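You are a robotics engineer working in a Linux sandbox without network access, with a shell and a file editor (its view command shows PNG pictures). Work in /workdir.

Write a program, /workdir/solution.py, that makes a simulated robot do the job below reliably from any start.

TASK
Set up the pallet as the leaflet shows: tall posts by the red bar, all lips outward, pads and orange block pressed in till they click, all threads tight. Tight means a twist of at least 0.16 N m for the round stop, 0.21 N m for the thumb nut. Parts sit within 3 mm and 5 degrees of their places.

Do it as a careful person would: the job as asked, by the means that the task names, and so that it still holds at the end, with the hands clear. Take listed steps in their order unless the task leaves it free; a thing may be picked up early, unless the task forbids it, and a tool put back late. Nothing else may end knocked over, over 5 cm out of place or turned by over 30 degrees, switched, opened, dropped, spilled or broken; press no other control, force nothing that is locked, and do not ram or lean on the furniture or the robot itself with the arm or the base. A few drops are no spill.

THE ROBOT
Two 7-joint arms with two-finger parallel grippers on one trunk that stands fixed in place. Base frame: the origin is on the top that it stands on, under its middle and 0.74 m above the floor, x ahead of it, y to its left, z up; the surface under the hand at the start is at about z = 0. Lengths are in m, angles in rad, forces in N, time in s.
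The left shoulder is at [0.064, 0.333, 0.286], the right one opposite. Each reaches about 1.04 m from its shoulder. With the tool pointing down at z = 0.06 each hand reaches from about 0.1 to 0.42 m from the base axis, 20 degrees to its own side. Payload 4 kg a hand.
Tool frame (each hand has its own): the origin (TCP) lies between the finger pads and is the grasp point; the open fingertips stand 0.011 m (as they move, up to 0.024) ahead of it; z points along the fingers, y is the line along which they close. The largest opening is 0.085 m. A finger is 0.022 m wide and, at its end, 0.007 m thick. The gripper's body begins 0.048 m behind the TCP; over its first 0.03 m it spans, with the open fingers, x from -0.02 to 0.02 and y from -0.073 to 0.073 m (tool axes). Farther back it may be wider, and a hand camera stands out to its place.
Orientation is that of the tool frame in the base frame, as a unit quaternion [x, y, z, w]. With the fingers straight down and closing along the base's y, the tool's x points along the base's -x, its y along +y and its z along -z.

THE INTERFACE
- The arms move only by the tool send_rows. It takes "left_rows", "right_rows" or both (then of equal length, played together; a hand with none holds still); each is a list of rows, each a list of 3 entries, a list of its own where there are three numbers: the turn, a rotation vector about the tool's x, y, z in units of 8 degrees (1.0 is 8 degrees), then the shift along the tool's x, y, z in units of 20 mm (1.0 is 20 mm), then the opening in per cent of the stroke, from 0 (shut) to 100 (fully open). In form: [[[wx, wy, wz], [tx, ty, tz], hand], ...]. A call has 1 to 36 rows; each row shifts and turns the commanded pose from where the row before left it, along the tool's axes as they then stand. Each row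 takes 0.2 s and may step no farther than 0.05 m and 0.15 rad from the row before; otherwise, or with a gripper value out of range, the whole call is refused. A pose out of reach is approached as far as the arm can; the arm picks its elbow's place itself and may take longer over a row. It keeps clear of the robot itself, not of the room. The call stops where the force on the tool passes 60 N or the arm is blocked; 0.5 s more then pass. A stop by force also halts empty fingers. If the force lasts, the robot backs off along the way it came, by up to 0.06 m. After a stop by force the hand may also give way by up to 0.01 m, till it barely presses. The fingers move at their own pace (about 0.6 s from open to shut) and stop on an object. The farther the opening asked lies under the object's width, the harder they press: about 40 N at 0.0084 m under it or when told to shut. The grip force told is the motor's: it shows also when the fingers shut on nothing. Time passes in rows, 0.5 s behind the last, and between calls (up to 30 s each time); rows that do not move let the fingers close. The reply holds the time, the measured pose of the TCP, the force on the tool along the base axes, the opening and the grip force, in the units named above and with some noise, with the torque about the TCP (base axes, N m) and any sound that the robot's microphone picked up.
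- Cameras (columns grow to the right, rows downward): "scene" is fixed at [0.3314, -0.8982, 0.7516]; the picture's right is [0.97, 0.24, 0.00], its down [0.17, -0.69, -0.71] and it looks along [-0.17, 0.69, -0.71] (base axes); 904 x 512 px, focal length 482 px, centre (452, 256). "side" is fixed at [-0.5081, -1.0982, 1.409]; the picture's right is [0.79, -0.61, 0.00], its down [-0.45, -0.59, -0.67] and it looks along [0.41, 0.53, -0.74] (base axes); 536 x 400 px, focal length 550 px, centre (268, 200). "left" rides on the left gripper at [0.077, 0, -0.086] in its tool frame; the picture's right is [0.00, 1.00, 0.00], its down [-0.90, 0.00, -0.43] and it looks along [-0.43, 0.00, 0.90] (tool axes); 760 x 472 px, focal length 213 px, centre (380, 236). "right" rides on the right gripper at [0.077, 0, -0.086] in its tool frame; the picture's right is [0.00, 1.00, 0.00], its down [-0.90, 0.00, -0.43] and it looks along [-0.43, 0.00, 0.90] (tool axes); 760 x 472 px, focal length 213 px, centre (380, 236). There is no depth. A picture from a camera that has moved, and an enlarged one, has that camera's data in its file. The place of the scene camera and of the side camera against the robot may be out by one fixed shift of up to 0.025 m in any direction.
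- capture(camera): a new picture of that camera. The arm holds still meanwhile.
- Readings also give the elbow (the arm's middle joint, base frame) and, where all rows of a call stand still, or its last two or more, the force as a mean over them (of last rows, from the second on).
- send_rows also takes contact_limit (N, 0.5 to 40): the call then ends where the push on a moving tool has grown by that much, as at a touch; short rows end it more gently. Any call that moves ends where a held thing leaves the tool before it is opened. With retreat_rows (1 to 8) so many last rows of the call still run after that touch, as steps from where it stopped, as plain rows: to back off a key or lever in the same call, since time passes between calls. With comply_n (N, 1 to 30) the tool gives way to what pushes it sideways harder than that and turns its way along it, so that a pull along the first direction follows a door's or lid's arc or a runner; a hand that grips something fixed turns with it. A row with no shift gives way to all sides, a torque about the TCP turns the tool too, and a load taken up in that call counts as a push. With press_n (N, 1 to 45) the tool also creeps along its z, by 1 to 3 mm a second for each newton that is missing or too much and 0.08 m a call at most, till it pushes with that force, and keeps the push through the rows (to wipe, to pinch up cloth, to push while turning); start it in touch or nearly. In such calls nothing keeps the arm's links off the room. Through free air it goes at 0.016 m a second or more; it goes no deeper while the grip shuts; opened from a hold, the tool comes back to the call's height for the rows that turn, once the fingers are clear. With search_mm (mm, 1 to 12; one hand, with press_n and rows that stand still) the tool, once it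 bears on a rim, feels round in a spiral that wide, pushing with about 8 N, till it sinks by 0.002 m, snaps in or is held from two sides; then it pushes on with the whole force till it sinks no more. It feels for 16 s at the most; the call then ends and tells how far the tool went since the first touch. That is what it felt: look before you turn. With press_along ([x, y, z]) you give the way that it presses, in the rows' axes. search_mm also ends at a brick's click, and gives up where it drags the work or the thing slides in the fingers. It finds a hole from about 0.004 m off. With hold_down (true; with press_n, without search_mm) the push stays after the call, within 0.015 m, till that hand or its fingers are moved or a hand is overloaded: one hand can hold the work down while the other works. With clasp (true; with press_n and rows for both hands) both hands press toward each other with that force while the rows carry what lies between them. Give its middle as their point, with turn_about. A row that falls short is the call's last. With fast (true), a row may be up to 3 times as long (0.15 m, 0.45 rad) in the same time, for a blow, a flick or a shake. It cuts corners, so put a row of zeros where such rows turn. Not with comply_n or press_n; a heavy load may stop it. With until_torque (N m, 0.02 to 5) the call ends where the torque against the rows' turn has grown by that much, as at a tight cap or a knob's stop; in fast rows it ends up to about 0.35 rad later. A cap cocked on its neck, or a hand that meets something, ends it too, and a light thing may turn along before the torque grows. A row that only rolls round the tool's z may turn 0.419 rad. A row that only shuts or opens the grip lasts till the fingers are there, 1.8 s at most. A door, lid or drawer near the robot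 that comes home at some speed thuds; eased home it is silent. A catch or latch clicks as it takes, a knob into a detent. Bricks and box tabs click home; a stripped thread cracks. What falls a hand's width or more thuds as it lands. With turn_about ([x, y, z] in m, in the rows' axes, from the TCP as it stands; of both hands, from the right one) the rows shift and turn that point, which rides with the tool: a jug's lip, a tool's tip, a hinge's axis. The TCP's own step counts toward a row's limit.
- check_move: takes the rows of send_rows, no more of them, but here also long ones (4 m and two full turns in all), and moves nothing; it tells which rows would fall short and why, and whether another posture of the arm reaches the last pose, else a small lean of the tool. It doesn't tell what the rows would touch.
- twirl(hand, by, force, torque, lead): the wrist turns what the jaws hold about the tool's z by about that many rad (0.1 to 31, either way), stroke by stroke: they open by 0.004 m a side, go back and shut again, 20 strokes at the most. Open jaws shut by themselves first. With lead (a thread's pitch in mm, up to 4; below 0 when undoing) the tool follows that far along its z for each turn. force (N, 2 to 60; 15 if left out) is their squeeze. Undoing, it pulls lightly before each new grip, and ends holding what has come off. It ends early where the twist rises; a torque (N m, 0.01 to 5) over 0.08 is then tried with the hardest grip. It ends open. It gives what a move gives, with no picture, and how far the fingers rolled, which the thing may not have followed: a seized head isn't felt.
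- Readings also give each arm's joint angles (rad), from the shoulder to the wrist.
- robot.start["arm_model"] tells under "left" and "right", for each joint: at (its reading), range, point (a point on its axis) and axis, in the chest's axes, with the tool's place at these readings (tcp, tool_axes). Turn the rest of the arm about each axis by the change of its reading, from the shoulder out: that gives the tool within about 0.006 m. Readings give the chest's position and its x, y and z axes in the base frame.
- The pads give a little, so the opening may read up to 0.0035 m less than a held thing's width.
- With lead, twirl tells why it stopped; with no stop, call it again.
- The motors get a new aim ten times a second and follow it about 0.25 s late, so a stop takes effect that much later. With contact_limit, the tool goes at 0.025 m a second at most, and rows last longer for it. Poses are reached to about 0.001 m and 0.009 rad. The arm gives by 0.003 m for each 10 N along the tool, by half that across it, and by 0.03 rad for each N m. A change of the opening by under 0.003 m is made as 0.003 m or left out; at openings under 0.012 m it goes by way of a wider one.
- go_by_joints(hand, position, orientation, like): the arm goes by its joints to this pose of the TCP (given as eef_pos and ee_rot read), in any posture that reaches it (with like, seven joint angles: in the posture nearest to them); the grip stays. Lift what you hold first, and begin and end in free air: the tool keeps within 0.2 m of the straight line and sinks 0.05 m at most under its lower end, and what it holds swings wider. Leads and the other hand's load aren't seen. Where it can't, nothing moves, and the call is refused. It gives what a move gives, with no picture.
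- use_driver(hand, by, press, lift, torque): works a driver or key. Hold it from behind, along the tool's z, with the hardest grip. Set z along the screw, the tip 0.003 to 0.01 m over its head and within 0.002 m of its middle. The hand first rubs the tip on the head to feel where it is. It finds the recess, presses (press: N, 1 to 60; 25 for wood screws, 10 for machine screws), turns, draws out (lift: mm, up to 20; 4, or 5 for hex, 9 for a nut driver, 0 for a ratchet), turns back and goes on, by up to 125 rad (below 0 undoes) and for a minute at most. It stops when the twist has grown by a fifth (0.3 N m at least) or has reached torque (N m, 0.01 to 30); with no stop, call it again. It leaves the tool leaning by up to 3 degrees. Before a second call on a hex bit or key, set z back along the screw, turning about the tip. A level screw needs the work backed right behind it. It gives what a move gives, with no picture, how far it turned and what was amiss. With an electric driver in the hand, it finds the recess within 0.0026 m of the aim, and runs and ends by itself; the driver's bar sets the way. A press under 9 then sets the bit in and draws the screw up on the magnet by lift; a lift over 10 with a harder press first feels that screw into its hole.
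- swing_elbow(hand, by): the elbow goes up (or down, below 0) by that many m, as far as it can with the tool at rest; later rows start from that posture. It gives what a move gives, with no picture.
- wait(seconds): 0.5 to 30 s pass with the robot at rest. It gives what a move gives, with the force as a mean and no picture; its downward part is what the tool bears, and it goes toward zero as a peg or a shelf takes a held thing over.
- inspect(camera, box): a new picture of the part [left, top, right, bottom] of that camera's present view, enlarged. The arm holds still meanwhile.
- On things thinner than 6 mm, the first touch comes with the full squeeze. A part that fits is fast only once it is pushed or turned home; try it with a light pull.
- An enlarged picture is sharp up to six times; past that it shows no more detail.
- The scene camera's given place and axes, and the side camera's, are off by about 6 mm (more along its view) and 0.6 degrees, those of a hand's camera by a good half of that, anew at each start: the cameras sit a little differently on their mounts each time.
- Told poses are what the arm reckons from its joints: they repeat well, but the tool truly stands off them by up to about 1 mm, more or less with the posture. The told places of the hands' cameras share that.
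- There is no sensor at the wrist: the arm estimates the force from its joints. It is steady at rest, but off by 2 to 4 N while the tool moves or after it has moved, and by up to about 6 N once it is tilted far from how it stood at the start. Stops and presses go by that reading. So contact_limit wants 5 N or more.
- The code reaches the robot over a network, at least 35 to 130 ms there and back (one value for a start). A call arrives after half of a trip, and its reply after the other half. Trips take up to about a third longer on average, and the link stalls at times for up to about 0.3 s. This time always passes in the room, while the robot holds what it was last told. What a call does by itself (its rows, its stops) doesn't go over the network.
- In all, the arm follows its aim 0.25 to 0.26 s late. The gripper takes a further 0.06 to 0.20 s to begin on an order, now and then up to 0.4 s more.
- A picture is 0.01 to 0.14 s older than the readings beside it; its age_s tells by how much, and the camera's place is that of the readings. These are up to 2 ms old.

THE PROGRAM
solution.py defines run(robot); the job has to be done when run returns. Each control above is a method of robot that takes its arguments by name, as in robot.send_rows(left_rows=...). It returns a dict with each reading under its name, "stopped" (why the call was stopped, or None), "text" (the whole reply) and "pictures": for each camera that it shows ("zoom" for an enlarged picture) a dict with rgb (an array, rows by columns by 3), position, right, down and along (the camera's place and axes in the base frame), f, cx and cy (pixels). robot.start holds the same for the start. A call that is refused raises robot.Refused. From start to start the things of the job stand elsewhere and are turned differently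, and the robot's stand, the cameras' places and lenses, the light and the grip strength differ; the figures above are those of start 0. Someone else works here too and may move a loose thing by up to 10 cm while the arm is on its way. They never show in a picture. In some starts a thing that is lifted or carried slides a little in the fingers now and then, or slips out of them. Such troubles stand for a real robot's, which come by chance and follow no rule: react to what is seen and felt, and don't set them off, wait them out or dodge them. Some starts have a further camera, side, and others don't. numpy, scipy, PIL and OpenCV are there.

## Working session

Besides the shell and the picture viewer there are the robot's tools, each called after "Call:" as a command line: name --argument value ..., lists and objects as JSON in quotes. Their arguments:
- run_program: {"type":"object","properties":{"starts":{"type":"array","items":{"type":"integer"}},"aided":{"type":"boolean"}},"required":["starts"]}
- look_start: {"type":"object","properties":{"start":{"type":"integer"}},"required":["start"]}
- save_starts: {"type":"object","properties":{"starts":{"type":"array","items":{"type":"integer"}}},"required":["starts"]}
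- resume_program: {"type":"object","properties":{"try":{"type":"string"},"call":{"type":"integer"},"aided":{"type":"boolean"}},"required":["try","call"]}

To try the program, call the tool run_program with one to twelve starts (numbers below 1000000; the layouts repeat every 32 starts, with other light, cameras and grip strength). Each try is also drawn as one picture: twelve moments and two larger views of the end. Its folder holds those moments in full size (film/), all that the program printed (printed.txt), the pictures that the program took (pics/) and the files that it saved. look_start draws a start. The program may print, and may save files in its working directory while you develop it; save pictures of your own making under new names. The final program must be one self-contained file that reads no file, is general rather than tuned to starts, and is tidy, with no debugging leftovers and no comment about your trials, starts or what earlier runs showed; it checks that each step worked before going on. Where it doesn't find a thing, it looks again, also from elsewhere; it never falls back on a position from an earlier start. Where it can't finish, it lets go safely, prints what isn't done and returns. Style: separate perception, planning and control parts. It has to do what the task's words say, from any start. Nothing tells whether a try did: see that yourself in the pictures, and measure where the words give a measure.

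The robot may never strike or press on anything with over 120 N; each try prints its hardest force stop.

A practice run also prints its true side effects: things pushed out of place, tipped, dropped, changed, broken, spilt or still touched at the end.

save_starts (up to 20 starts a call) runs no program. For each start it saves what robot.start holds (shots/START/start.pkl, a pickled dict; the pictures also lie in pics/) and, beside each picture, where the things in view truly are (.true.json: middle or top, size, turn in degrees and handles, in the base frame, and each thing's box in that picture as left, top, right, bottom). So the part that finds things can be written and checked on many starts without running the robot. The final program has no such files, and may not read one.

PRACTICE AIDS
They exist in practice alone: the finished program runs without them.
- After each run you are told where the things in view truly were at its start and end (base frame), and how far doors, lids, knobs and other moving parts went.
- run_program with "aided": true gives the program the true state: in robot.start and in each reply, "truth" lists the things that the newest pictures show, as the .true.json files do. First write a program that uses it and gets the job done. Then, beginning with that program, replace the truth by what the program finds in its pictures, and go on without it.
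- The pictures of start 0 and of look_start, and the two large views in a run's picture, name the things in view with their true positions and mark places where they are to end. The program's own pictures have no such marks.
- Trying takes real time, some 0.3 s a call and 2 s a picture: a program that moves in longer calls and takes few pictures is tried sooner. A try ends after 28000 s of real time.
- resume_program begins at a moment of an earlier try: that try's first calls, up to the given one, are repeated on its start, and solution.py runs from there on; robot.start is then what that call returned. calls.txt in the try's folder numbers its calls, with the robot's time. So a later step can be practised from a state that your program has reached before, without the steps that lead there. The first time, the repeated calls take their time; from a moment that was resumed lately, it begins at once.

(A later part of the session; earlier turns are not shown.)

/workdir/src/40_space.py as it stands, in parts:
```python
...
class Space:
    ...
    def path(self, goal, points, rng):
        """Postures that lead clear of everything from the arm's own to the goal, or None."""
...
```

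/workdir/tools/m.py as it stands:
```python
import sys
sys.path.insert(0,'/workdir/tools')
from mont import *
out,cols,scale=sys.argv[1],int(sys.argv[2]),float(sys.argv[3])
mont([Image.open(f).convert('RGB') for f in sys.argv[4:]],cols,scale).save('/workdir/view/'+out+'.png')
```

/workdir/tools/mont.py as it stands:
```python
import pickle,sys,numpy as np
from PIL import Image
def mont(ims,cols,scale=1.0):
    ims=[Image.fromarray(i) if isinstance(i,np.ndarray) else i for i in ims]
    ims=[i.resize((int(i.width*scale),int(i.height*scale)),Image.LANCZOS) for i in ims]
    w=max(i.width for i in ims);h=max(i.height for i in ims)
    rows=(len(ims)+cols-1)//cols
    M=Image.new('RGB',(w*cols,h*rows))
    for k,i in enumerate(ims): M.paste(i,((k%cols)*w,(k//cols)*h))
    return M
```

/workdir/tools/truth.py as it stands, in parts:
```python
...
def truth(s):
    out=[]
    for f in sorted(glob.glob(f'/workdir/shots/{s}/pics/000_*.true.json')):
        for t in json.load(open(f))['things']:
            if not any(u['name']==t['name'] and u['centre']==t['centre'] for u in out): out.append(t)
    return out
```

```bash
cd /workdir && cat src/32_scene.py src/40_space.py src/41_stance.py src/50_control.py exp/dbg.py exp/survey.py tools/dev.py tools/build.py tools/truth.py
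```

```text
def ground_grid(low, high, cell, z=0.0):
    xs, ys = (np.arange(a, b, cell) for a, b in zip(low, high))
    return np.stack(np.broadcast_arrays(xs[:, None], ys[None], z), -1)


def find_bench(views):
    """The bench's frame: its green top gives the place, and the beige walls on two sides the way round."""
    cell, grid = 0.01, ground_grid((-1.5, -1.5), (1.501, 1.501), 0.01)
    points = grid.reshape(-1, 3)
    green = np.max([np.where(view.sees(points), view.sample(view.mask("bench"), view.project(points)[0]), -1)
                    for view in views], 0).reshape(grid.shape[:2])
    evidence = np.where(green < 0, 0, 1.15 * green - 0.15).astype(np.float32)
    found = []
    for yaw in np.radians(np.arange(-90, 90, 1.5)):
        turned = cv2.warpAffine(evidence, cv2.getRotationMatrix2D((150, 150), -np.degrees(yaw), 1), evidence.shape)
        sums = cv2.blur(turned, tuple(int(round(2 * half / cell)) | 1 for half in BENCH[::-1]))
        best = np.unravel_index(sums.argmax(), sums.shape)
        found.append((sums[best], turn(Z, yaw) @ pose(grid[best])))
    bench = max(found, key=lambda item: item[0])[1]

    around = ground_grid(-BENCH - 0.3, BENCH + 0.3, 0.03).reshape(-1, 3)
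    beyond = np.abs(around[:, :2]) - BENCH
    around = around[(beyond.max(1) > 0.07) & (beyond.min(1) < 0)]
    walled = np.where((around[:, :2] > BENCH).any(1), 1, -1)
    around = apply(bench, around)
    votes = 0
    for view in views:
        greenness, warmth, _ = view.sample(view.tint(), view.project(around)[0]).T
        votes += (view.sees(around) * (greenness < -0.1) * walled * np.clip(warmth - 0.07, -0.1, 0.1)).sum()
    return bench if votes > 0 else bench @ turn(Z, np.pi)


@dataclass(eq=False)
class Thing:
    kind: str
    shape: Shape
    pose: np.ndarray
    score: float = 1.0
    seat: np.ndarray = None

    @property
    def middle(self):
        return apply(self.pose, self.shape.middle[None])[0]

    @property
    def bulk(self):
        return self.shape.bulk.moved(self.pose)

    @property
    def corners(self):
        return apply(self.pose, self.shape.corners)


class Scene:
    """All that is known about the room. unexplored is the height that unknown things may reach up to."""

    def __init__(self, arms):
        self.arms, self.things = arms, []
        self.trunk = trunk_solids([arm.kinematics.shoulder for arm in arms])
        self.bench, self.unexplored = np.eye(4), 0.27

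    def of_kind(self, kind):
        return [thing for thing in self.things if thing.kind == kind]

    def bulk(self, *without):
        return joined(thing.bulk for thing in self.things if thing not in without)

    def robot(self):
        """The robot as it now stands in the way of the cameras."""
        return self.trunk + joined(arm.links() + hand(arm.gap).moved(arm.tool) for arm in self.arms)

    def space(self, arm, *without):
        top = box((*-BENCH - 0.03, -0.1), (*BENCH + 0.03, self.unexplored), 1)
        others = joined(other.bulk() for other in self.arms if other is not arm)
        return Space(arm, (ROOM + top).moved(self.bench) + self.trunk + others + self.bulk(*without))

    def ground(self, cell, border=0.0):
        """Places on the bench that the arms can get at."""
        cells = apply(self.bench, ground_grid(border - BENCH, BENCH - border, cell).reshape(-1, 3))
        reach = np.min([np.linalg.norm((cells - arm.kinematics.shoulder)[:, :2], axis=1) for arm in self.arms], 0)
        return cells[(reach < 0.8) & (self.trunk.distance(cells) > 0)]


# =============================================================================
# Planning
# =============================================================================

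SWIVELS = (0, 0.35, -0.35, 0.7, -0.7, 1.05, -1.05)
BALLS = np.array([(link, share, radius) for link, radius, shares in ((0, 0.06, np.linspace(0.42, 1, 6)),
                                                                     (1, 0.053, np.linspace(0.15, 1, 7)),
                                                                     (2, 0.048, (0.15, 0.3))) for share in shares])


class Space:
    """Where one arm can go among the obstacles."""

    def __init__(self, arm, obstacles):
        self.arm, self.kinematics, self.obstacles = arm, arm.kinematics, obstacles

    def hand_room(self, tools, points):
        """For each tool pose, how far the points that ride with the tool keep from the obstacles."""
        rooms = [self.obstacles.distance(apply(tools[k:k + 400].astype(np.float32), points.astype(np.float32)), 0.03)
                 .min(1) for k in range(0, len(tools), 400)]
        return np.concatenate(rooms) if rooms else np.zeros(0)

    def arm_room(self, q):
        """For each posture, how far the links keep from the obstacles, and the hand from the upper arm."""
        joints, tool = self.kinematics.joints(q)
        chain = np.concatenate([joints[:, [1, 3, 5]], tool[:, None, :3, 3]], 1)
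        link, share = BALLS[:, 0].astype(int), BALLS[:, 1, None]
        balls = chain[:, link] * (1 - share) + chain[:, link + 1] * share
        room = (self.obstacles.distance(balls, 0.12) - BALLS[:, 2]).min(1)
        corners = apply(tool, rectangle(0.15, 0.14, -0.08, (0.02, 0))) - chain[:, :1]
        corners = np.concatenate([corners, tool[:, None, :3, 3] - chain[:, :1]], 1)
        upper = (chain[:, 1] - chain[:, 0])[:, None]
        along = np.clip((corners * upper).sum(2) / (upper ** 2).sum(2), 0, 1)[..., None]
        return np.minimum(room, np.linalg.norm(corners - along * upper, axis=2).min(1) - 0.06)

    def strain(self, q, room):
        """The cost of postures that come near the joints' ends or the obstacles."""
        play = self.kinematics.play(q)
        return np.where((play > 0.05) & (room > 0.012), 1.5 * ramp(play, 0.3, 0) ** 2 + 2 * ramp(room, 0.05, 0.01), np.inf)

    def postures(self, tools, exact=True, swivels=SWIVELS):
        """The best posture for each tool pose, and its cost (infinite where there is none)."""
        best, costs = np.zeros((len(tools), 7)), np.full(len(tools), np.inf)
        wrist = tools[:, :3, 3] - self.kinematics.hand * tools[:, :3, 2]
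        span = np.linalg.norm(wrist - self.kinematics.shoulder, axis=1)
        within = (span > 0.24) & (span < 0.735)
        for swivel in swivels:
            todo = np.flatnonzero(within & (costs > 0.3 + 0.6 * abs(swivel)))
            q = self.kinematics.guess(tools[todo], swivel)
            ok = self.kinematics.play(q) > (0 if exact else 0.1)
            todo, q = todo[ok], q[ok]
            if exact and len(todo):
                q, ok = self.kinematics.follow(q, tools[todo], 4)
                todo, q = todo[ok], q[ok]
            if len(todo):
                cost = self.strain(q, self.arm_room(q)) + 0.6 * abs(swivel)
                better = cost < costs[todo]
                best[todo[better]], costs[todo[better]] = q[better], cost[better]
        return best, costs

    def glide(self, q, tools):
        """Follows the tool through poses as rows would: the postures reached, as far as they are sound."""
        reached = []
        for tool in tools:
            (q,), (ok,) = self.kinematics.follow(q[None], tool[None])
            if not ok or self.arm_room(q[None])[0] < 0.008:
                break
            reached.append(q)
        return reached

    def _room_along(self, a, b, points):
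        q = np.linspace(a, b, int(np.abs(b - a).max() / 0.03) + 2)
        return np.minimum(self.arm_room(q), self.hand_room(self.kinematics.forward(q), points))

    def path(self, goal, points, rng):
        """Postures that lead clear of everything from the arm's own to the goal, or None."""
        ends = np.array([self.arm.q, goal])
        tools = self.kinematics.forward(ends)
        at_ends = np.minimum(self.arm_room(ends), self.hand_room(tools, points))

        def free(a, b):
            room = self._room_along(a, b, points)
            away = np.abs(np.linspace(a, b, len(room))[:, None] - ends).max(2)
            return (room > np.minimum((at_ends - 2 * MM + 0.04 * away).min(1), 0.022)).all()

        if free(*ends):
            return [goal]
        for height in (0.05, 0.12, 0.2):
            raised, ok = self.kinematics.follow(ends, shifted(tools, height * Z), 8)
            way = [ends[0], *raised[ok], goal]
            if all(free(a, b) for a, b in zip(way, way[1:])):
                return self._shortened(way, free)
        trees = [[(end, None)] for end in ends]
        low, high = self.kinematics.limits.T + [[0.1], [-0.1]]
        for k in range(1500):
            aim = np.clip(ends[0] + rng.random() * (goal - ends[0]) + rng.normal(0, 0.3 + k / 800, 7), low, high)
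            first = self._grow(trees[k % 2], aim, free, 1)
            second = self._grow(trees[1 - k % 2], first[0], free, 20)
            if second[0] is first[0]:
                halves = [self._branch(node) for node in ((first, second) if k % 2 == 0 else (second, first))]
                return self._shortened(halves[0][::-1] + halves[1][1:], free)
        return None

    @staticmethod
    def _grow(tree, aim, free, steps):
        node = min(tree, key=lambda item: np.abs(item[0] - aim).sum())
        for _ in range(steps):
            far = np.abs(aim - node[0]).max()
            q = aim if far < 0.5 else node[0] + (aim - node[0]) * 0.5 / far
            if node[0] is aim or not free(node[0], q):
                break
            node = (q, node)
            tree.append(node)
        return node

    @staticmethod
    def _branch(node):
        postures = []
        while node:
            postures.append(node[0])
            node = node[1]
        return postures

    @staticmethod
    def _shortened(way, free):
        kept, k = [], 0
        while k < len(way) - 1:
            k = next((j for j in range(len(way) - 1, k + 1, -1) if free(way[k], way[j])), k + 1)
            kept.append(way[k])
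        return kept


PARKED = np.array([0, -0.2, 0, 1.5, 0, 0.6, 0])


def stances(scene, arm, targets, earlier, distance, rng, variety=0.0, without=()):
    """Postures, best first, from which the hand's camera adds most to what earlier views show of the targets."""
    def sharpness(eye):
        return np.minimum(1.15 * distance / np.linalg.norm(targets - eye, axis=1), 1) ** 2

    screens = scene.bulk(*without)
    known = [(view, view.sees(targets) * ~screens.hide(targets, view.eye) * sharpness(view.eye)) for view in earlier]
    need = np.prod([1 - 0.7 * seen for _, seen in known] + [np.ones(len(targets))], 0) + 1e-6
    count = 1500
    aims = targets[rng.choice(len(targets), count, p=need / need.sum())]
    lean = rng.uniform(0, 0.9, (count, 1)) * unit(rng.normal(size=(count, 3)) * (1, 1, 0))
    axes = rot(lean) @ rot(rng.uniform(-np.pi, np.pi, (count, 1)) * Z) @ np.diag([-1., 1, -1])
    tools = pose(aims - axes @ (CAMERA[:3, 3] + distance * unit((-0.25, 0, 1))), axes)
    space = scene.space(arm)
    tools = tools[space.hand_room(tools, hand_skin(85, 0.02)) > 0.025]
    postures, costs = space.postures(tools, swivels=SWIVELS[:3])
    costs += 0.25 * np.abs(postures - arm.q).max(1)
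    screens += scene.trunk + joined(other.bulk() for other in scene.arms if other is not arm)
    own_hand, rated = hand(arm.gap)[:-3], []
    for k in np.flatnonzero(costs < 2.2)[:200]:
        camera = tools[k] @ CAMERA
        eye, local = camera[:3, 3], apply(inverse(camera), targets)
        gain = (np.abs(local[:, :2]) < local[:, 2:] * (1.6, 1.0)).all(1) * sharpness(eye)
        gain *= ~(screens + own_hand.moved(tools[k]) + replace(arm, q=postures[k]).links()[:2]).hide(targets, eye)
        for view, seen in known:
            apart = np.linalg.norm(unit(targets - eye) - unit(targets - view.eye), axis=1)
            gain *= 1 - seen * (0.5 + 0.4 * ramp(apart, 0.7, 0))
            gain *= 1 - variety * ramp(angle_between(camera, view.pose), 2, 0)
        rated.append((gain.sum() * np.exp(-0.3 * costs[k]), k))
    return [postures[k] for worth, k in sorted(rated, reverse=True)[:5] if worth > 0]


# =============================================================================
# Control
# =============================================================================

class Trouble(Exception):
    """A step did not go as planned."""


class Driver:
    """Moves the arms, takes their pictures, and keeps their state up to date."""

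    def __init__(self, robot):
        self.robot, self.rng = robot, np.random.default_rng(0)
        start = robot.start
        self.arms = [Arm(side, Kinematics(start["arm_model"][side], np.array(start["chest position"]))) for side in SIDES]
        self.scene = Scene(self.arms)
        self.asked = {arm: STROKE for arm in self.arms}
        self.mounts = {name: Mount() for name in start["pictures"]}
        self.heard, self.settled = "", True
        self._read(start)
        self.first_views = {name: self._view(name, picture) for name, picture in start["pictures"].items()}

    def _read(self, reply):
        for arm in self.arms:
            arm.q = np.array(reply[f"{arm.side}_joint angles"])
            arm.tool = pose(reply[f"{arm.side}_eef_pos"], Rotation.from_quat(reply[f"{arm.side}_ee_rot"]).as_matrix())
            arm.gap = reply[f"{arm.side}_finger_gap"]
            arm.force = np.array(reply.get(f"{arm.side}_mean force", reply[f"{arm.side}_force"]))
        self.heard += str(reply.get("heard", ""))
        self.settled = False
        return reply.get("stopped")

    def _view(self, camera, picture):
        screens = self.scene.robot()
        return View(picture, self.mounts[camera], screens[screens.distances(np.array([picture["position"]]))[:, 0] > 0.008])

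    def settle(self):
        if not self.settled:
            self._read(self.robot.wait(seconds=0.5))
            self.settled = True

    def pixels(self, arm, points):
        """Where points lie in the whole picture of a hand's camera."""
        lens = self.first_views[arm.side]
        local = apply(inverse(arm.tool @ CAMERA @ lens.mount.error), points)
        return lens.centre + lens.f * local[:, :2] / np.maximum(local[:, 2:], 0.01)

    def zoom(self, arm, pixels, spare=8):
        """An enlarged picture that takes in those pixels."""
        self.settle()
        size = self.first_views[arm.side].size
        low, high = np.clip(pixels.min(0) - spare, 0, size), np.clip(pixels.max(0) + spare, 0, size)
        half = size / 2 * max(((high - low) / size).max(), 1 / 6)
        middle = np.clip((low + high) / 2, half, size - half)
        corners = np.round(np.concatenate([middle - half, middle + half])).astype(int).tolist()
        return self._view(arm.side, self.robot.inspect(camera=arm.side, box=corners)["pictures"]["zoom"])

    def picture(self, arm, points):
        self.settle()
        return self.zoom(arm, self.pixels(arm, points))

    def row(self, arm, step=np.eye(4)):
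        return [(Rotation.from_matrix(step[:3, :3]).as_rotvec() / np.radians(8)).tolist(), (step[:3, 3] / 0.02).tolist(),
                float(np.clip(100 * self.asked[arm] / STROKE, 0, 100))]

    def rows_to(self, arm, target, speed, spin=0.12):
        count = max(np.linalg.norm((target - arm.tool)[:3, 3]) / (0.2 * speed), angle_between(arm.tool, target) / spin)
        way = between(arm.tool, target, np.linspace(0, 1, int(count) + 2))
        return [self.row(arm, step) for step in inverse(way[:-1]) @ way[1:]]

    def send(self, arm, rows, **options):
        """Plays the rows, and tells why they were stopped, if they were."""
        for k in range(0, len(rows), 36):
            stopped = self._read(self.robot.send_rows(**{f"{arm.side}_rows": rows[k:k + 36]}, **options))
            if stopped:
                return stopped
        return None

    def glide(self, arm, target, speed=0.1, **options):
        return self.send(arm, self.rows_to(arm, target, speed), **options)

    def grip(self, arm, gap):
        self.asked[arm] = gap
        self.send(arm, [self.row(arm)])

    def travel(self, arm, goal, points=None, without=()):
        """Goes by the joints to a posture, round whatever is in the way."""
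        points = hand_skin(round(arm.gap / MM), 0.012) if points is None else points
        for _ in range(3):
            way = self.scene.space(arm, *without).path(goal, points, self.rng)
            if way is None:
                break
            try:
                for posture in way:
                    self._hop(arm, posture)
                return
            except self.robot.Refused as refusal:
                log("refused", refusal)
        raise Trouble(f"no way for the {arm.side} arm")

    def _hop(self, arm, goal):
        """One straight move of the joints, halved till the tool keeps near its straight line."""
        tools = arm.kinematics.forward(np.linspace(arm.q, goal, 9))
        places = tools[:, :3, 3]
        if (np.linalg.norm(places - np.linspace(places[0], places[-1], 9), axis=1).max() > 0.08
                or places[:, 2].min() < places[[0, -1], 2].min() - 0.02 or np.abs(goal - arm.q)[:6].max() > 1.5):
            self._hop(arm, (arm.q + goal) / 2)
            return self._hop(arm, goal)
        stopped = self._read(self.robot.go_by_joints(
            hand=arm.side, position=places[-1].tolist(), like=goal.tolist(),
            orientation=Rotation.from_matrix(tools[-1, :3, :3]).as_quat().tolist()))
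        log("hop", arm.side, "dq", np.abs(arm.q - goal).max().round(2), "dp", (np.linalg.norm(arm.tool[:3, 3] - places[-1]) * 1e3).round(1), stopped)
        if stopped:
            raise Trouble(f"the {arm.side} arm was stopped: {stopped}")

    def park(self, arm):
        if np.abs(arm.q - PARKED)[:6].max() > 0.4:
            self.travel(arm, np.append(PARKED[:6], arm.q[6]))

    def take_turn(self, arm):
        """Gets the other arm out of this one's way."""
        for other in self.arms:
            if other is not arm:
                self.park(other)

    def stand(self, arm, targets, earlier, distance, **options):
        """Takes the hand's camera to where it sees the targets well, and tells whether it could."""
        for posture in stances(self.scene, arm, targets, earlier, distance, self.rng, **options):
            try:
                self.travel(arm, posture)
                return True
            except Trouble as trouble:
                log("stand", trouble)
        return False
import pickle,time,traceback
np.set_printoptions(precision=3,suppress=True,linewidth=200)
LOGF=open('log.txt','w'); CLOCK=[0.0]; T0=time.time()
def log(*a):
    print(f'{CLOCK[0]:.0f}s/{time.time()-T0:.0f}',*a,file=LOGF,flush=True)
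def eul(T): return f"{(T[:3,3]*1e3).round(1)}{Rotation.from_matrix(T[:3,:3]).as_euler('xyz',degrees=True).round(1)}"
_read0=Driver._read
def _read1(self,reply):
    CLOCK[0]=reply['time_s']; return _read0(self,reply)
Driver._read=_read1
REC=[]
_view0=Driver._view
def _view1(self,camera,picture):
    v=_view0(self,camera,picture); v.number=len(REC)
    REC.append(dict(camera=camera,time=CLOCK[0],pic={k:(cv2.imencode('.png',x)[1] if k=='rgb' else x) for k,x in picture.items()},
        screens=(v.screens.poses,v.screens.halves,v.screens.rounds),arms=[(a.q,a.tool,a.gap) for a in self.arms],mount=v.mount.error.copy()))
    return v
Driver._view=_view1
def dump(robot,**extra):
    pickle.dump(dict(rec=REC,start={k:v for k,v in robot.start.items() if k!='pictures'},**extra),open('rec.pkl','wb'))
def run(robot):
    d=Driver(robot); sc=d.scene
    sc.bench=find_bench(list(d.first_views.values())); log('bench',eul(sc.bench))
    try:
        for arm in d.arms:
            if arm.tool[2,3]<0.32: d.glide(arm,shifted(arm.tool,(0.32-arm.tool[2,3])*Z))
        views=[];cells=sc.ground(0.05)
        for arm in d.arms[::-1]:
            d.take_turn(arm)
            for k in range(4):
                if not d.stand(arm,cells,views,0.5): log('no stance'); continue
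                d.settle(); size=d.first_views[arm.side].size
                px=d.pixels(arm,cells); px=px[((px>0)&(px<size)).all(1)]
                tile=(px//(size/2))@(1,2)
                for t in np.unique(tile):
                    if (tile==t).sum()>6: views.append(d.zoom(arm,(np.array([t%2,t//2])+[[0,0],[1,1]])*size/2,10))
                log('stance',arm.side,eul(arm.tool),arm.q,len(views))
    finally: dump(robot)
    print(open('log.txt').read().splitlines()[-1])
import glob,os,sys,pickle,time
sys.path.insert(0,'/workdir/tools')
from mont import mont
for _f in sorted(glob.glob('/workdir/src/*.py')): exec(compile(open(_f).read(),_f,'exec'))
np.set_printoptions(precision=3,suppress=True,linewidth=170)
def overlay(shape,T,view,reach=1*MM,img=None,crop=False):
    im=view.rgb.copy() if img is None else img
    e=find_edges(shape,T,view,reach)
    px=view.project(apply(T,e.points))[0]
    for p,w,o in zip(px,e.weights,e.misfit(T)[0]):
        c=(0,255,0) if w>0.1 and abs(o)<0.5*MM else (255,255,0) if w>0.1 else (255,0,255)
        cv2.circle(im,tuple(np.round(p*16).astype(int).tolist()),12,c,-1,cv2.LINE_AA,4)
    return im
def wire(im,view,solids,col=(255,0,0)):
    for c in solids.corners():
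        px,d=view.project(c)
        if (d>0.01).all(): cv2.polylines(im,[cv2.convexHull(np.round(px*8).astype(np.int32))],True,col,1,cv2.LINE_AA,3)
    return im
def start(s): return pickle.load(open(f'/workdir/shots/{s}/start.pkl','rb'))
def start_views(st,cams=None):
    ks={h:Kinematics(st['arm_model'][h],np.array(st['chest position'])) for h in SIDES}
    body=trunk_solids([k.shoulder for k in ks.values()])
    for h in SIDES: body+=arm_solids(ks[h],np.array(st[h+'_joint angles']),0.085)
    out=[]
    for c,p in st['pictures'].items():
        if cams is None or c in cams:
            out.append(View(p,Mount(),body[body.distances(np.array([p['position']]))[:,0]>0.01]))
    return out,ks
def eul(T): return (T[:3,3]*1e3).round(1),Rotation.from_matrix(T[:3,:3]).as_euler('xyz',degrees=True).round(1)
"""build.py [exp.py [max_prefix]] : concatenates src/*.py (and an experiment) into solution.py"""
import sys,glob,os
top=sys.argv[2] if len(sys.argv)>2 else '99'
s=''.join(open(f).read() for f in sorted(glob.glob('/workdir/src/*.py')) if os.path.basename(f)[:2]<=top)
if len(sys.argv)>1:
    for f in sys.argv[1].split(','): s+='\n\n'+open(f).read()
open('/workdir/solution.py','w').write(s)
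compile(s,'solution.py','exec')
print(len(s.splitlines()),'lines')
import json,pickle,glob
def truth(s):
    out=[]
    for f in sorted(glob.glob(f'/workdir/shots/{s}/pics/000_*.true.json')):
        for t in json.load(open(f))['things']:
            if not any(u['name']==t['name'] and u['centre']==t['centre'] for u in out): out.append(t)
    return out
```

View /workdir/start0/pics/000_scene.png

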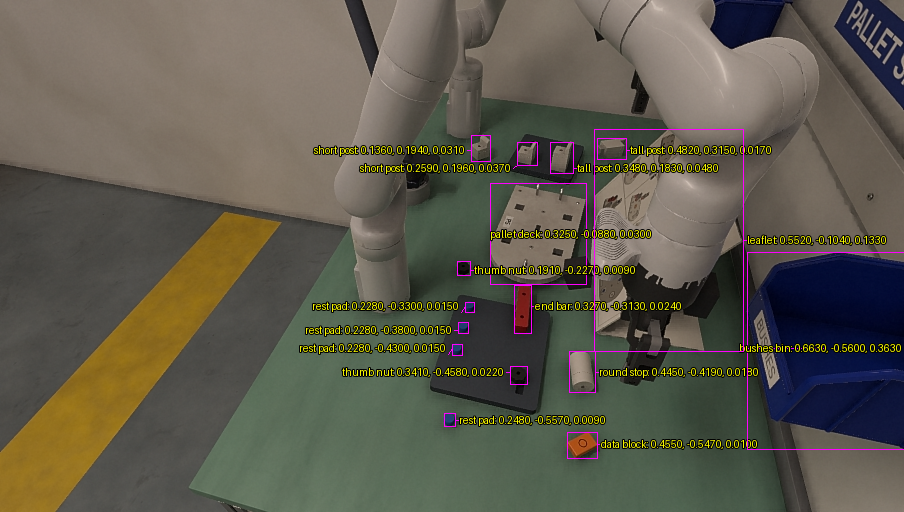

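```bash
cd /workdir && python3 - <<'E'
import sys; sys.path.insert(0,'tools')
from truth import truth
import json
t=truth(23)
for x in t: print({k:v for k,v in x.items() if k not in('box',)})
E
ls runs; ls runs/011_start23; cat runs/011_start23/log.txt | head -70
```

```text
{'name': 'pallet deck', 'centre': [0.351, -0.262, 0.03], 'size': [0.3, 0.17, 0.059], 'yaw': -87.0, 'tilt': 0, 'foot_top_z': [0.0, 0.059]}
{'name': 'tall post', 'centre': [0.092, -0.623, 0.042], 'size': [0.034, 0.038, 0.084], 'yaw': -177.0, 'tilt': 0, 'foot_top_z': [0.0, 0.084]}
{'name': 'tall post', 'centre': [0.095, -0.528, 0.042], 'size': [0.034, 0.038, 0.084], 'yaw': -179.0, 'tilt': 0, 'foot_top_z': [0.0, 0.084]}
{'name': 'short post', 'centre': [0.305, -0.648, 0.031], 'size': [0.034, 0.038, 0.062], 'yaw': 95.0, 'tilt': 0, 'foot_top_z': [0.0, 0.062]}
{'name': 'short post', 'centre': [0.37, -0.546, 0.017], 'size': [0.034, 0.038, 0.062], 'yaw': -13.0, 'tilt': 90, 'foot_top_z': [0.0, 0.034]}
{'name': 'end bar', 'centre': [0.157, -0.018, 0.024], 'size': [0.024, 0.1, 0.02], 'yaw': -78.0, 'tilt': 0, 'foot_top_z': [0.013, 0.034]}
{'name': 'rest pad', 'centre': [0.299, -0.05, 0.009], 'size': [0.018, 0.018, 0.018], 'yaw': -155.0, 'tilt': 0, 'foot_top_z': [0.0, 0.018]}
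{'name': 'rest pad', 'centre': [0.364, 0.029, 0.009], 'size': [0.018, 0.018, 0.018], 'yaw': 145.0, 'tilt': 0, 'foot_top_z': [0.0, 0.018]}
{'name': 'rest pad', 'centre': [0.431, 0.088, 0.009], 'size': [0.018, 0.018, 0.018], 'yaw': -79.0, 'tilt': 0, 'foot_top_z': [0.0, 0.018]}
{'name': 'rest pad', 'centre': [0.222, 0.13, 0.015], 'size': [0.018, 0.018, 0.018], 'yaw': 90.0, 'tilt': 0, 'foot_top_z': [0.007, 0.024]}
{'name': 'data block', 'centre': [0.136, 0.229, 0.01], 'size': [0.04, 0.024, 0.02], 'yaw': 86.0, 'tilt': 0, 'foot_top_z': [0.0, 0.02]}
{'name': 'round stop', 'centre': [0.024, 0.132, 0.018], 'size': [0.035, 0.035, 0.06], 'yaw': 101.0, 'tilt': 90, 'foot_top_z': [0.0, 0.035]}
{'name': 'thumb nut', 'centre': [0.283, 0.017, 0.009], 'size': [0.028, 0.028, 0.017], 'yaw': -99.0, 'tilt': 0, 'foot_top_z': [0.0, 0.017]}
{'name': 'thumb nut', 'centre': [0.276, 0.168, 0.009], 'size': [0.028, 0.028, 0.017], 'yaw': 140.0, 'tilt': 0, 'foot_top_z': [0.0, 0.017]}
{'name': 'pad board', 'centre': [0.16, 0.055, 0.007], 'size': [0.21, 0.18, 0.014], 'yaw': 90.0, 'tilt': 0, 'foot_top_z': [0.0, 0.014]}
{'name': 'post holder', 'centre': [0.222, -0.534, 0.009], 'size': [0.17, 0.17, 0.018], 'yaw': 89.0, 'tilt': 0, 'foot_top_z': [0.0, 0.018]}
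003_start0
004_start0
005_start14
006_start14
007_start14
008_start14
009_start14
010_start14
011_start11
011_start17
011_start23
calls.txt
film
film.png
log.txt
pics
printed.txt
rec.pkl
solution.py
0s/1 bench [ 120. -250.    0.][  0.   0. 180.]
5s/2 hop left dq 0.03 dp 1.0 None
7s/3 hop left dq 0.06 dp 0.5 None
10s/3 hop right dq 0.04 dp 0.0 None
14s/4 hop right dq 0.25 dp 0.4 None
15s/6 stance right [132.2 -29.  399.2][179.8  -0.2  27.7] [ 1.087 -0.005 -0.248  1.569  0.003  1.578 -0.85 ] 4
18s/7 hop right dq 0.01 dp 0.8 None
19s/8 stance right [ 451.1 -244.4  372.4][162.2   5.8 -10.3] [ 0.377  0.38   0.003  1.223  0.215  1.784 -0.517] 8
22s/9 hop right dq 0.01 dp 0.5 None
25s/10 hop right dq 0.01 dp 0.5 None
26s/12 stance right [  45.2 -492.7  393.6][173.3 -15.1 -94. ] [-1.262 -0.553  0.005  1.976  0.208  1.518 -0.379] 12
31s/13 hop right dq 0.1 dp 0.4 None
33s/13 hop right dq 0.01 dp 0.6 None
35s/14 hop right dq 0.01 dp 0.8 None
36s/16 stance right [423.2 143.4 396.7][-170.9   -5.7   20.5] [ 0.864  0.604 -0.007  0.749 -0.086  1.625 -0.517] 16
39s/16 hop right dq 0.01 dp 0.2 None
42s/17 hop right dq 0.03 dp 0.8 None
45s/18 hop left dq 0.01 dp 0.5 None
48s/18 hop left dq 0.02 dp 0.5 None
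50s/19 hop left dq 0.05 dp 0.3 None
50s/20 stance left [-78.2 120.7 381.5][-161.9   -5.   161.9] [ 2.117 -0.398 -0.017  1.965 -0.01   1.246  1.311] 20
56s/22 hop left dq 0.02 dp 0.4 None
60s/23 hop left dq 0.05 dp 0.5 None
62s/25 stance left [321.5 484.8 355.3][173.8  20.6  83.9] [-0.796  0.115  0.052  1.648 -0.302  1.611 -0.613] 24
66s/26 hop left dq 0.06 dp 0.2 None
69s/27 hop left dq 0.01 dp 0.7 None
71s/27 hop left dq 0.1 dp 0.4 None
72s/29 stance left [ -23.1 -157.7  374. ][170.4 -25.8 -75.7] [ 1.669  0.106 -0.098  1.642  0.054  0.916 -0.426] 28
76s/30 hop left dq 0.07 dp 0.9 None
79s/31 hop left dq 0.01 dp 0.9 None
82s/31 hop left dq 0.03 dp 0.6 None
85s/32 hop left dq 0.05 dp 0.3 None
86s/32 hop left dq 0.09 dp 14.2 None
88s/34 stance left [-92.  523.6 341.7][-151.1  -19.4 -165. ] [-1.822  0.187  0.038  1.714  0.309  1.752 -1.653] 31
```

```bash
cd /workdir && ls shots/23/pics shots/28/pics runs/011_start23/film; python3 tools/m.py a 2 1.0 shots/23/pics/000_scene.png shots/23/pics/000_side.png runs/011_start23/film/$(ls runs/011_start23/film | tail -1) shots/28/pics/000_scene.png; for s in $(seq 0 31); do python3 - <<E
import sys; sys.path.insert(0,'tools')
from truth import truth
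print($s,[(t['name'],t['centre']) for t in truth($s) if 'bin' in t['name'] or t['name']=='leaflet'])
E
done
```

```text
runs/011_start23/film:
00_0s.png
01_5s.png
02_18s.png
03_25s.png
04_31s.png
05_42s.png
06_47s.png
07_62s.png
08_69s.png
09_76s.png
10_88s.png
11_88s.png

shots/23/pics:
000_left.json
000_left.png
000_left.true.json
000_right.json
000_right.png
000_right.true.json
000_scene.json
000_scene.png
000_scene.true.json
000_side.json
000_side.png
000_side.true.json

shots/28/pics:
000_left.json
000_left.png
000_left.true.json
000_right.json
000_right.png
000_right.true.json
000_scene.json
000_scene.png
000_scene.true.json
000_side.json
000_side.png
000_side.true.json
0 [('bushes bin', [0.663, -0.56, 0.363]), ('leaflet', [0.552, -0.104, 0.133])]
1 [('leaflet', [0.587, 0.11, 0.133])]
2 []
3 [('leaflet', [0.58, -0.122, 0.133])]
4 [('leaflet', [0.519, 0.181, 0.133])]
5 [('dowels bin', [0.663, 0.56, 0.363])]
6 [('leaflet', [0.592, 0.137, 0.133]), ('bushes bin', [0.663, -0.41, 0.363])]
7 [('bushes bin', [0.663, -0.46, 0.363]), ('leaflet', [0.515, 0.001, 0.133])]
8 [('leaflet', [0.599, 0.07, 0.133]), ('bushes bin', [0.663, -0.36, 0.363])]
9 [('leaflet', [0.573, 0.093, 0.133]), ('bushes bin', [0.663, -0.36, 0.363])]
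10 [('leaflet', [0.562, 0.033, 0.133]), ('bushes bin', [0.663, -0.46, 0.363])]
11 [('bushes bin', [0.663, -0.66, 0.363]), ('dowels bin', [0.663, 0.26, 0.363])]
12 [('bushes bin', [0.663, -0.36, 0.363]), ('leaflet', [0.548, 0.023, 0.133])]
13 [('leaflet', [0.584, -0.244, 0.133])]
14 [('leaflet', [0.546, 0.157, 0.133]), ('bushes bin', [0.663, -0.36, 0.363])]
15 [('dowels bin', [0.663, 0.66, 0.363]), ('leaflet', [0.588, 0.231, 0.133])]
16 [('leaflet', [0.563, -0.065, 0.133]), ('bushes bin', [0.663, -0.46, 0.363])]
17 [('bushes bin', [0.663, -0.66, 0.363]), ('leaflet', [0.557, -0.17, 0.133])]
18 [('leaflet', [0.548, 0.059, 0.133]), ('bushes bin', [0.663, -0.41, 0.363])]
19 [('leaflet', [0.581, -0.081, 0.133]), ('bushes bin', [0.663, -0.56, 0.363])]
20 [('bushes bin', [0.663, -0.46, 0.363]), ('leaflet', [0.555, 0.032, 0.133])]
21 [('leaflet', [0.564, 0.099, 0.133]), ('bushes bin', [0.663, -0.36, 0.363])]
22 [('leaflet', [0.569, 0.03, 0.133]), ('bushes bin', [0.663, -0.56, 0.363])]
23 []
24 [('bushes bin', [0.663, -0.56, 0.363]), ('leaflet', [0.577, -0.153, 0.133])]
25 [('leaflet', [0.581, 0.092, 0.133]), ('bushes bin', [0.663, -0.46, 0.363])]
26 [('leaflet', [0.595, -0.237, 0.133]), ('bushes bin', [0.663, -0.66, 0.363])]
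27 [('bushes bin', [0.663, -0.41, 0.363]), ('leaflet', [0.542, 0.153, 0.133])]
28 []
29 [('leaflet', [0.59, -0.081, 0.133]), ('bushes bin', [0.663, -0.51, 0.363])]
30 [('bushes bin', [0.613, -0.51, 0.363]), ('leaflet', [0.533, -0.145, 0.133])]
31 [('dowels bin', [0.663, 0.66, 0.363]), ('leaflet', [0.578, 0.145, 0.133])]
```

View /workdir/view/a.png

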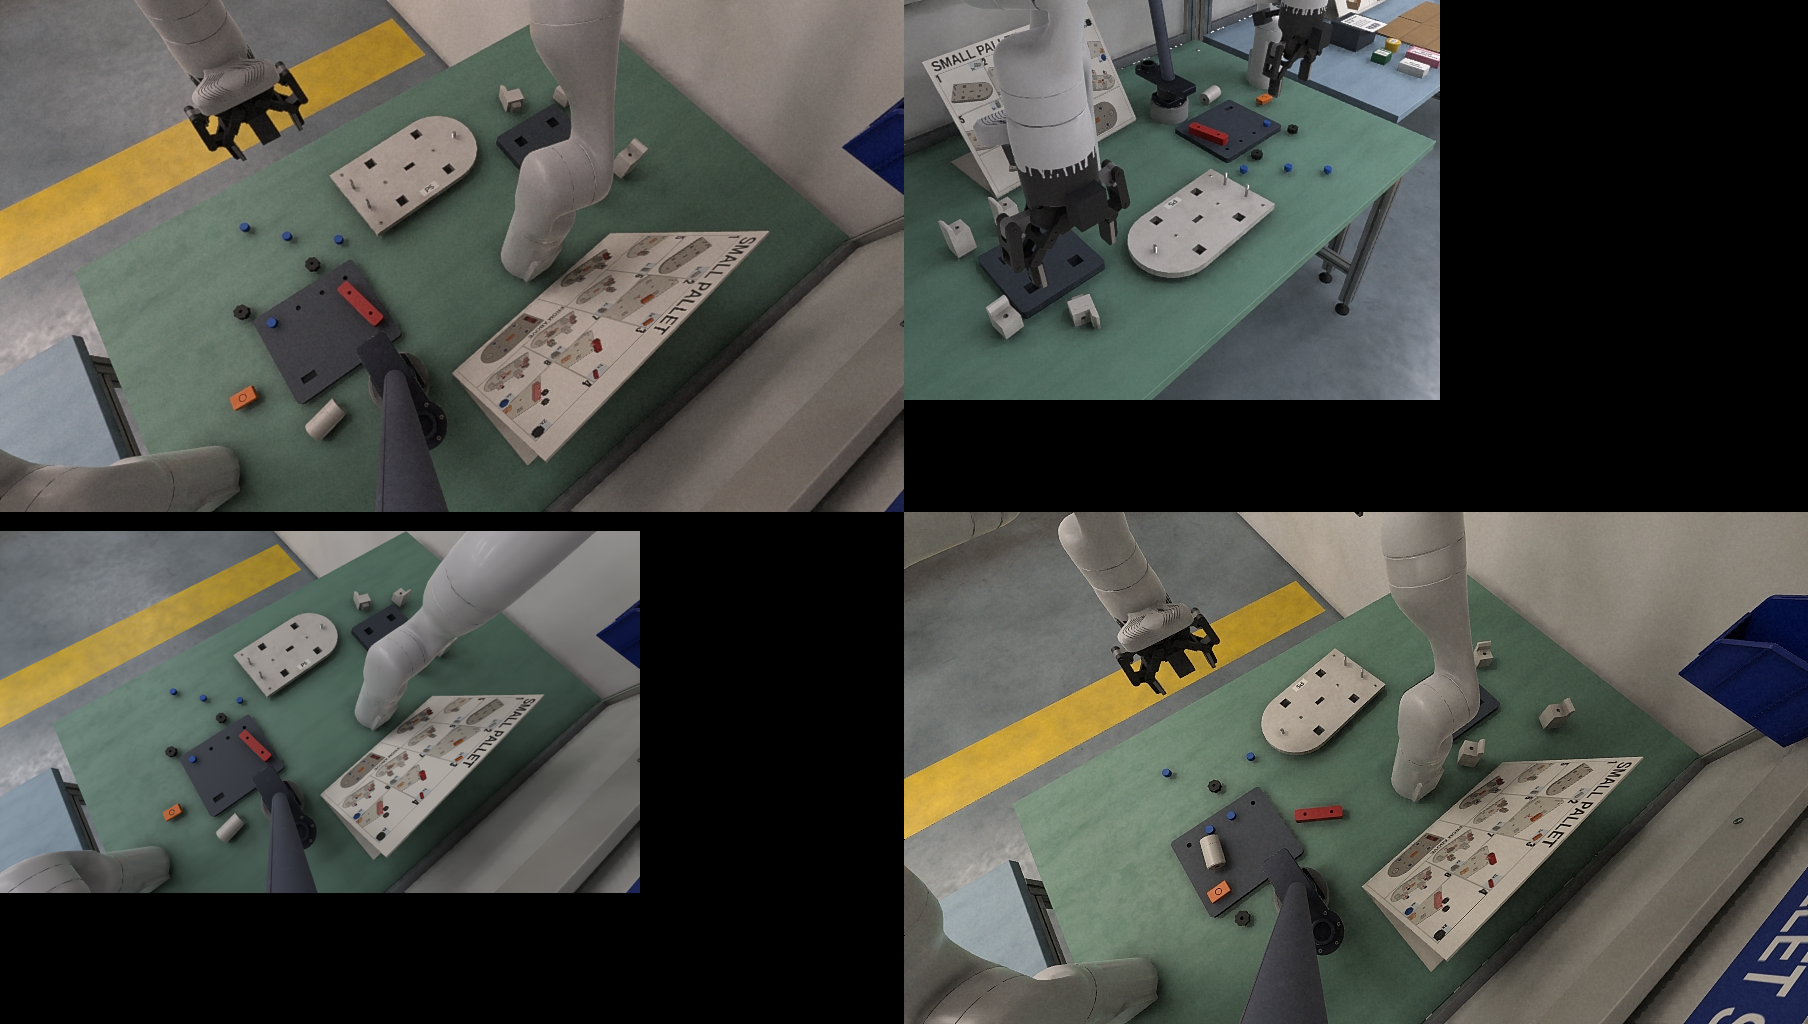

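```bash
cd /workdir && for r in 007 008 009 010; do echo == $r; grep -n -i twirl runs/${r}_start14/calls.txt | cut -c1-260 | head -8; grep -i -h "twirl\|rolled" runs/${r}_start14/printed.txt runs/${r}_start14/log.txt 2>/dev/null | cut -c1-330 | head -12; done; cat exp/e5.py | head -50
```

```text
== 007
79:79 232.9 s twirl
81:81 295.2 s twirl
83:83 365.9 s twirl
85:85 389.3 s twirl
twirl t 232.9 p [0.2613 0.228  0.0791] F [1.1, 0.1, 0.2] M [0.03, 0.13, 0.04] gap 0.0418 0.0 {'stopped': None, 'fingers rolled': 6.301, 'strokes': 3}
twirl t 295.2 p [0.2615 0.2277 0.077 ] F [0.7, 0.3, 0.4] M [-0.05, 0.11, -0.03] gap 0.0418 0.1 {'stopped': None, 'fingers rolled': 15.359, 'strokes': 6}
twirl t 365.9 p [0.2613 0.2278 0.0757] F [0.6, 0.0, -1.4] M [0.17, 0.15, 0.15] gap 0.0418 0.2 {'stopped': None, 'fingers rolled': 15.708, 'strokes': 6}
twirl t 389.3 p [0.2617 0.2283 0.0762] F [0.3, -1.1, -0.8] M [0.1, 0.02, -0.13] gap 0.0425 0.0 {'stopped': 'the twist at the wrist rose to the torque asked for', 'fingers rolled': 0.82, 'strokes': 2}
== 008
79:79 217.7 s twirl
80:80 224.0 s twirl
81:81 231.7 s twirl
82:82 248.9 s twirl
83:83 265.6 s twirl
84:84 289.4 s twirl
85:85 313.7 s twirl
86:86 334.1 s twirl
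1.0 217.7 [0.2618, 0.2289, 0.0768] q7 1.662 F [-0.1, 1.0, -0.3] M [-0.02, 0.09, -0.15] 0.0418 {'stopped': None, 'fingers rolled': 0.995, 'strokes': 1}
1.0 224.0 [0.2617, 0.228, 0.0766] q7 0.703 F [0.8, 0.6, -0.7] M [-0.08, 0.22, -0.09] 0.0415 {'stopped': None, 'fingers rolled': 0.995, 'strokes': 1}
2.0 231.7 [0.2617, 0.2281, 0.0762] q7 -1.107 F [0.8, -0.1, 0.0] M [0.01, 0.1, 0.0] 0.0415 {'stopped': None, 'fingers rolled': 2.007, 'strokes': 2}
3.0 248.9 [0.2619, 0.2279, 0.0761] q7 -1.934 F [0.6, 0.2, 0.7] M [-0.09, 0.16, 0.02] 0.0415 {'stopped': None, 'fingers rolled': 3.002, 'strokes': 3}
3.0 265.6 [0.2618, 0.2279, 0.0757] q7 -2.765 F [0.4, -0.7, 0.4] M [0.18, 0.01, -0.02] 0.0415 {'stopped': None, 'fingers rolled': 3.002, 'strokes': 2}
3.0 289.4 [0.2615, 0.2284, 0.0751] q7 -2.651 F [0.6, 0.3, 1.3] M [0.03, 0.18, -0.06] 0.0415 {'stopped': None, 'fingers rolled': 3.002, 'strokes': 3}
3.0 313.7 [0.261, 0.2282, 0.0742] q7 -2.541 F [0.4, 0.9, -0.5] M [-0.02, 0.1, 0.0] 0.0415 {'stopped': None, 'fingers rolled': 3.002, 'strokes': 3}
1.5 334.1 [0.2606, 0.2285, 0.0734] q7 -2.035 F [0.4, 0.8, 0.3] M [-0.12, 0.1, 0.06] 0.0415 {'stopped': None, 'fingers rolled': 1.501, 'strokes': 2}
1.5 348.1 [0.2611, 0.2281, 0.0732] q7 -2.424 F [0.7, 0.2, 0.8] M [-0.07, 0.13, -0.05] 0.0415 {'stopped': None, 'fingers rolled': 1.501, 'strokes': 2}
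31 420.0 [0.2611, 0.228, 0.0707] q7 -2.89 F [0.5, 0.2, 0.6] M [-0.02, 0.18, -0.2] 0.0415 {'stopped': None, 'fingers rolled': 16.232, 'strokes': 6}
31 445.5 [0.2608, 0.2282, 0.07] q7 -1.669 F [0.7, -0.9, -0.1] M [0.0, 0.07, 0.16] 0.0415 {'stopped': 'the twist at the wrist rose to the torque asked for', 'fingers rolled': 2.513, 'strokes': 3}
('torque', 0.3) 457.6 [0.2612, 0.228, 0.0702] q7 -1.887 F [-0.8, -0.7, -0.6] M [0.29, -0.22, 0.13] 0.0418 {'stopped': 'the twist at the wrist rose to the torque asked for', 'fingers rolled': 0.035, 'strokes': 2}
== 009
== 010
def run(robot):
    b=Rb(robot);b.setup();h='right'
    b.M[h].error=twisted(np.eye(4),np.array([-1.2201,-3.9738,5.5697,0.8037,1.9071,3.1481])*1e-3)
    D=pose([0.29041,0.09963,0.02673],rot(Z*np.radians(-89.89)))
    b.jump('left',pose([0.35,0.5,0.35],down(0.6)))
    b.jump(h,pose([0.35,-0.3,0.35],down(0.6)))
    def find(name,P,ups,half,yaws=(0.8,2.0)):
        vs=b.orbit(h,P,0.22,half,name,[(y,0.1,0) for y in yaws])
        return loc(SHAPES[name],vs,P,ors(ups))
    def grasp(name,T,g,width):
        b.hand(h,width+0.014); pre=g@pose([0,0,-0.07]); b.jump(h,shifted(pre,0.1*Z)); b.jump(h,pre); b.line(h,g,0.015); b.hand(h,0); b.brief(h,'shut')
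        held=inverse(b.T(h))@T
        b.line(h,shifted(g,0.12*Z),0.02)
        sh=SHAPES[name]
        v=b.view(h,apply(b.T(h)@held,sh.middle[None])[0],0.04,name+'_held')
        T2=fit(sh,b.T(h)@held,[v],(2,1.2,0.7),slack=(0.001,)*3+(0.03,)*3)
        print('held',eul(held),'seen',eul(inverse(b.T(h))@T2),agreement(sh,T2,[v]))
        return inverse(b.T(h))@T2
    def put(name,T,held,width):
        g=T@inverse(held)
        b.jump(h,shifted(g,0.12*Z)); b.line(h,shifted(g,0.01*Z),0.02); b.line(h,g,0.003); b.brief(h,'put')
        b.view(h,T[:3,3],0.04,name+'_put')
        b.hand(h,width+0.014); b.view(h,T[:3,3],0.04,name+'_let')
        b.line(h,g@pose([0,0,-0.07]),0.015); b.view(h,T[:3,3],0.05,name+'_let'); b.line(h,shifted(g@pose([0,0,-0.07]),0.1*Z))
    def tilted(tip,lean,t):
        # the hand leans toward the horizontal direction lean; camera on the upper side
        z=-(np.cos(t)*Z+np.sin(t)*lean); R=frame(z,np.cross(Z,lean))
        if R[2,0]<0: R=R@rot(Z*np.pi)
        return pose(tip-0.0235*z,R)
    # pad, upside down -> side -> stem
    T=find('pad',[0.153,-0.255,0.009],[Z,-Z],0.025,(2.6,1.8))
    c=apply(T,np.array([[0,0,0.005]]))[0]; t=np.radians(48); lean=unit([1,0.3,0])
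    tip=c.copy(); tip[2]=0.0015+11*MM*np.sin(t); tip=tip-lean*0.0045
    g=tilted(tip,lean,t); held=grasp('pad',T,g,0.018)
    # turn about the closing axis, so that the hand leans the other way
    T1=inverse(np.eye(4))@pose(axes=rot(np.cross(Z,lean)*-np.pi/2))@pose(axes=T[:3,:3])
    T1=pose([0.30,-0.52,0.009],rot(Z*2.5)@T1[:3,:3]); g1=T1@inverse(held)
    low=apply(g1,np.array([[0.011,0,0.0235],[-0.011,0,0.0235]]))[:,2].min(); print('low',low,'tool',eul(g1))
    put('pad',shifted(T1,Z*max(0.001,0.002-low)),held,0.018)
    T=find('pad',[0.30,-0.52,0.009],[X,Z,-Z,unit([1,0,0.6])],0.04,(0.3,1.5))
    b.save()
```

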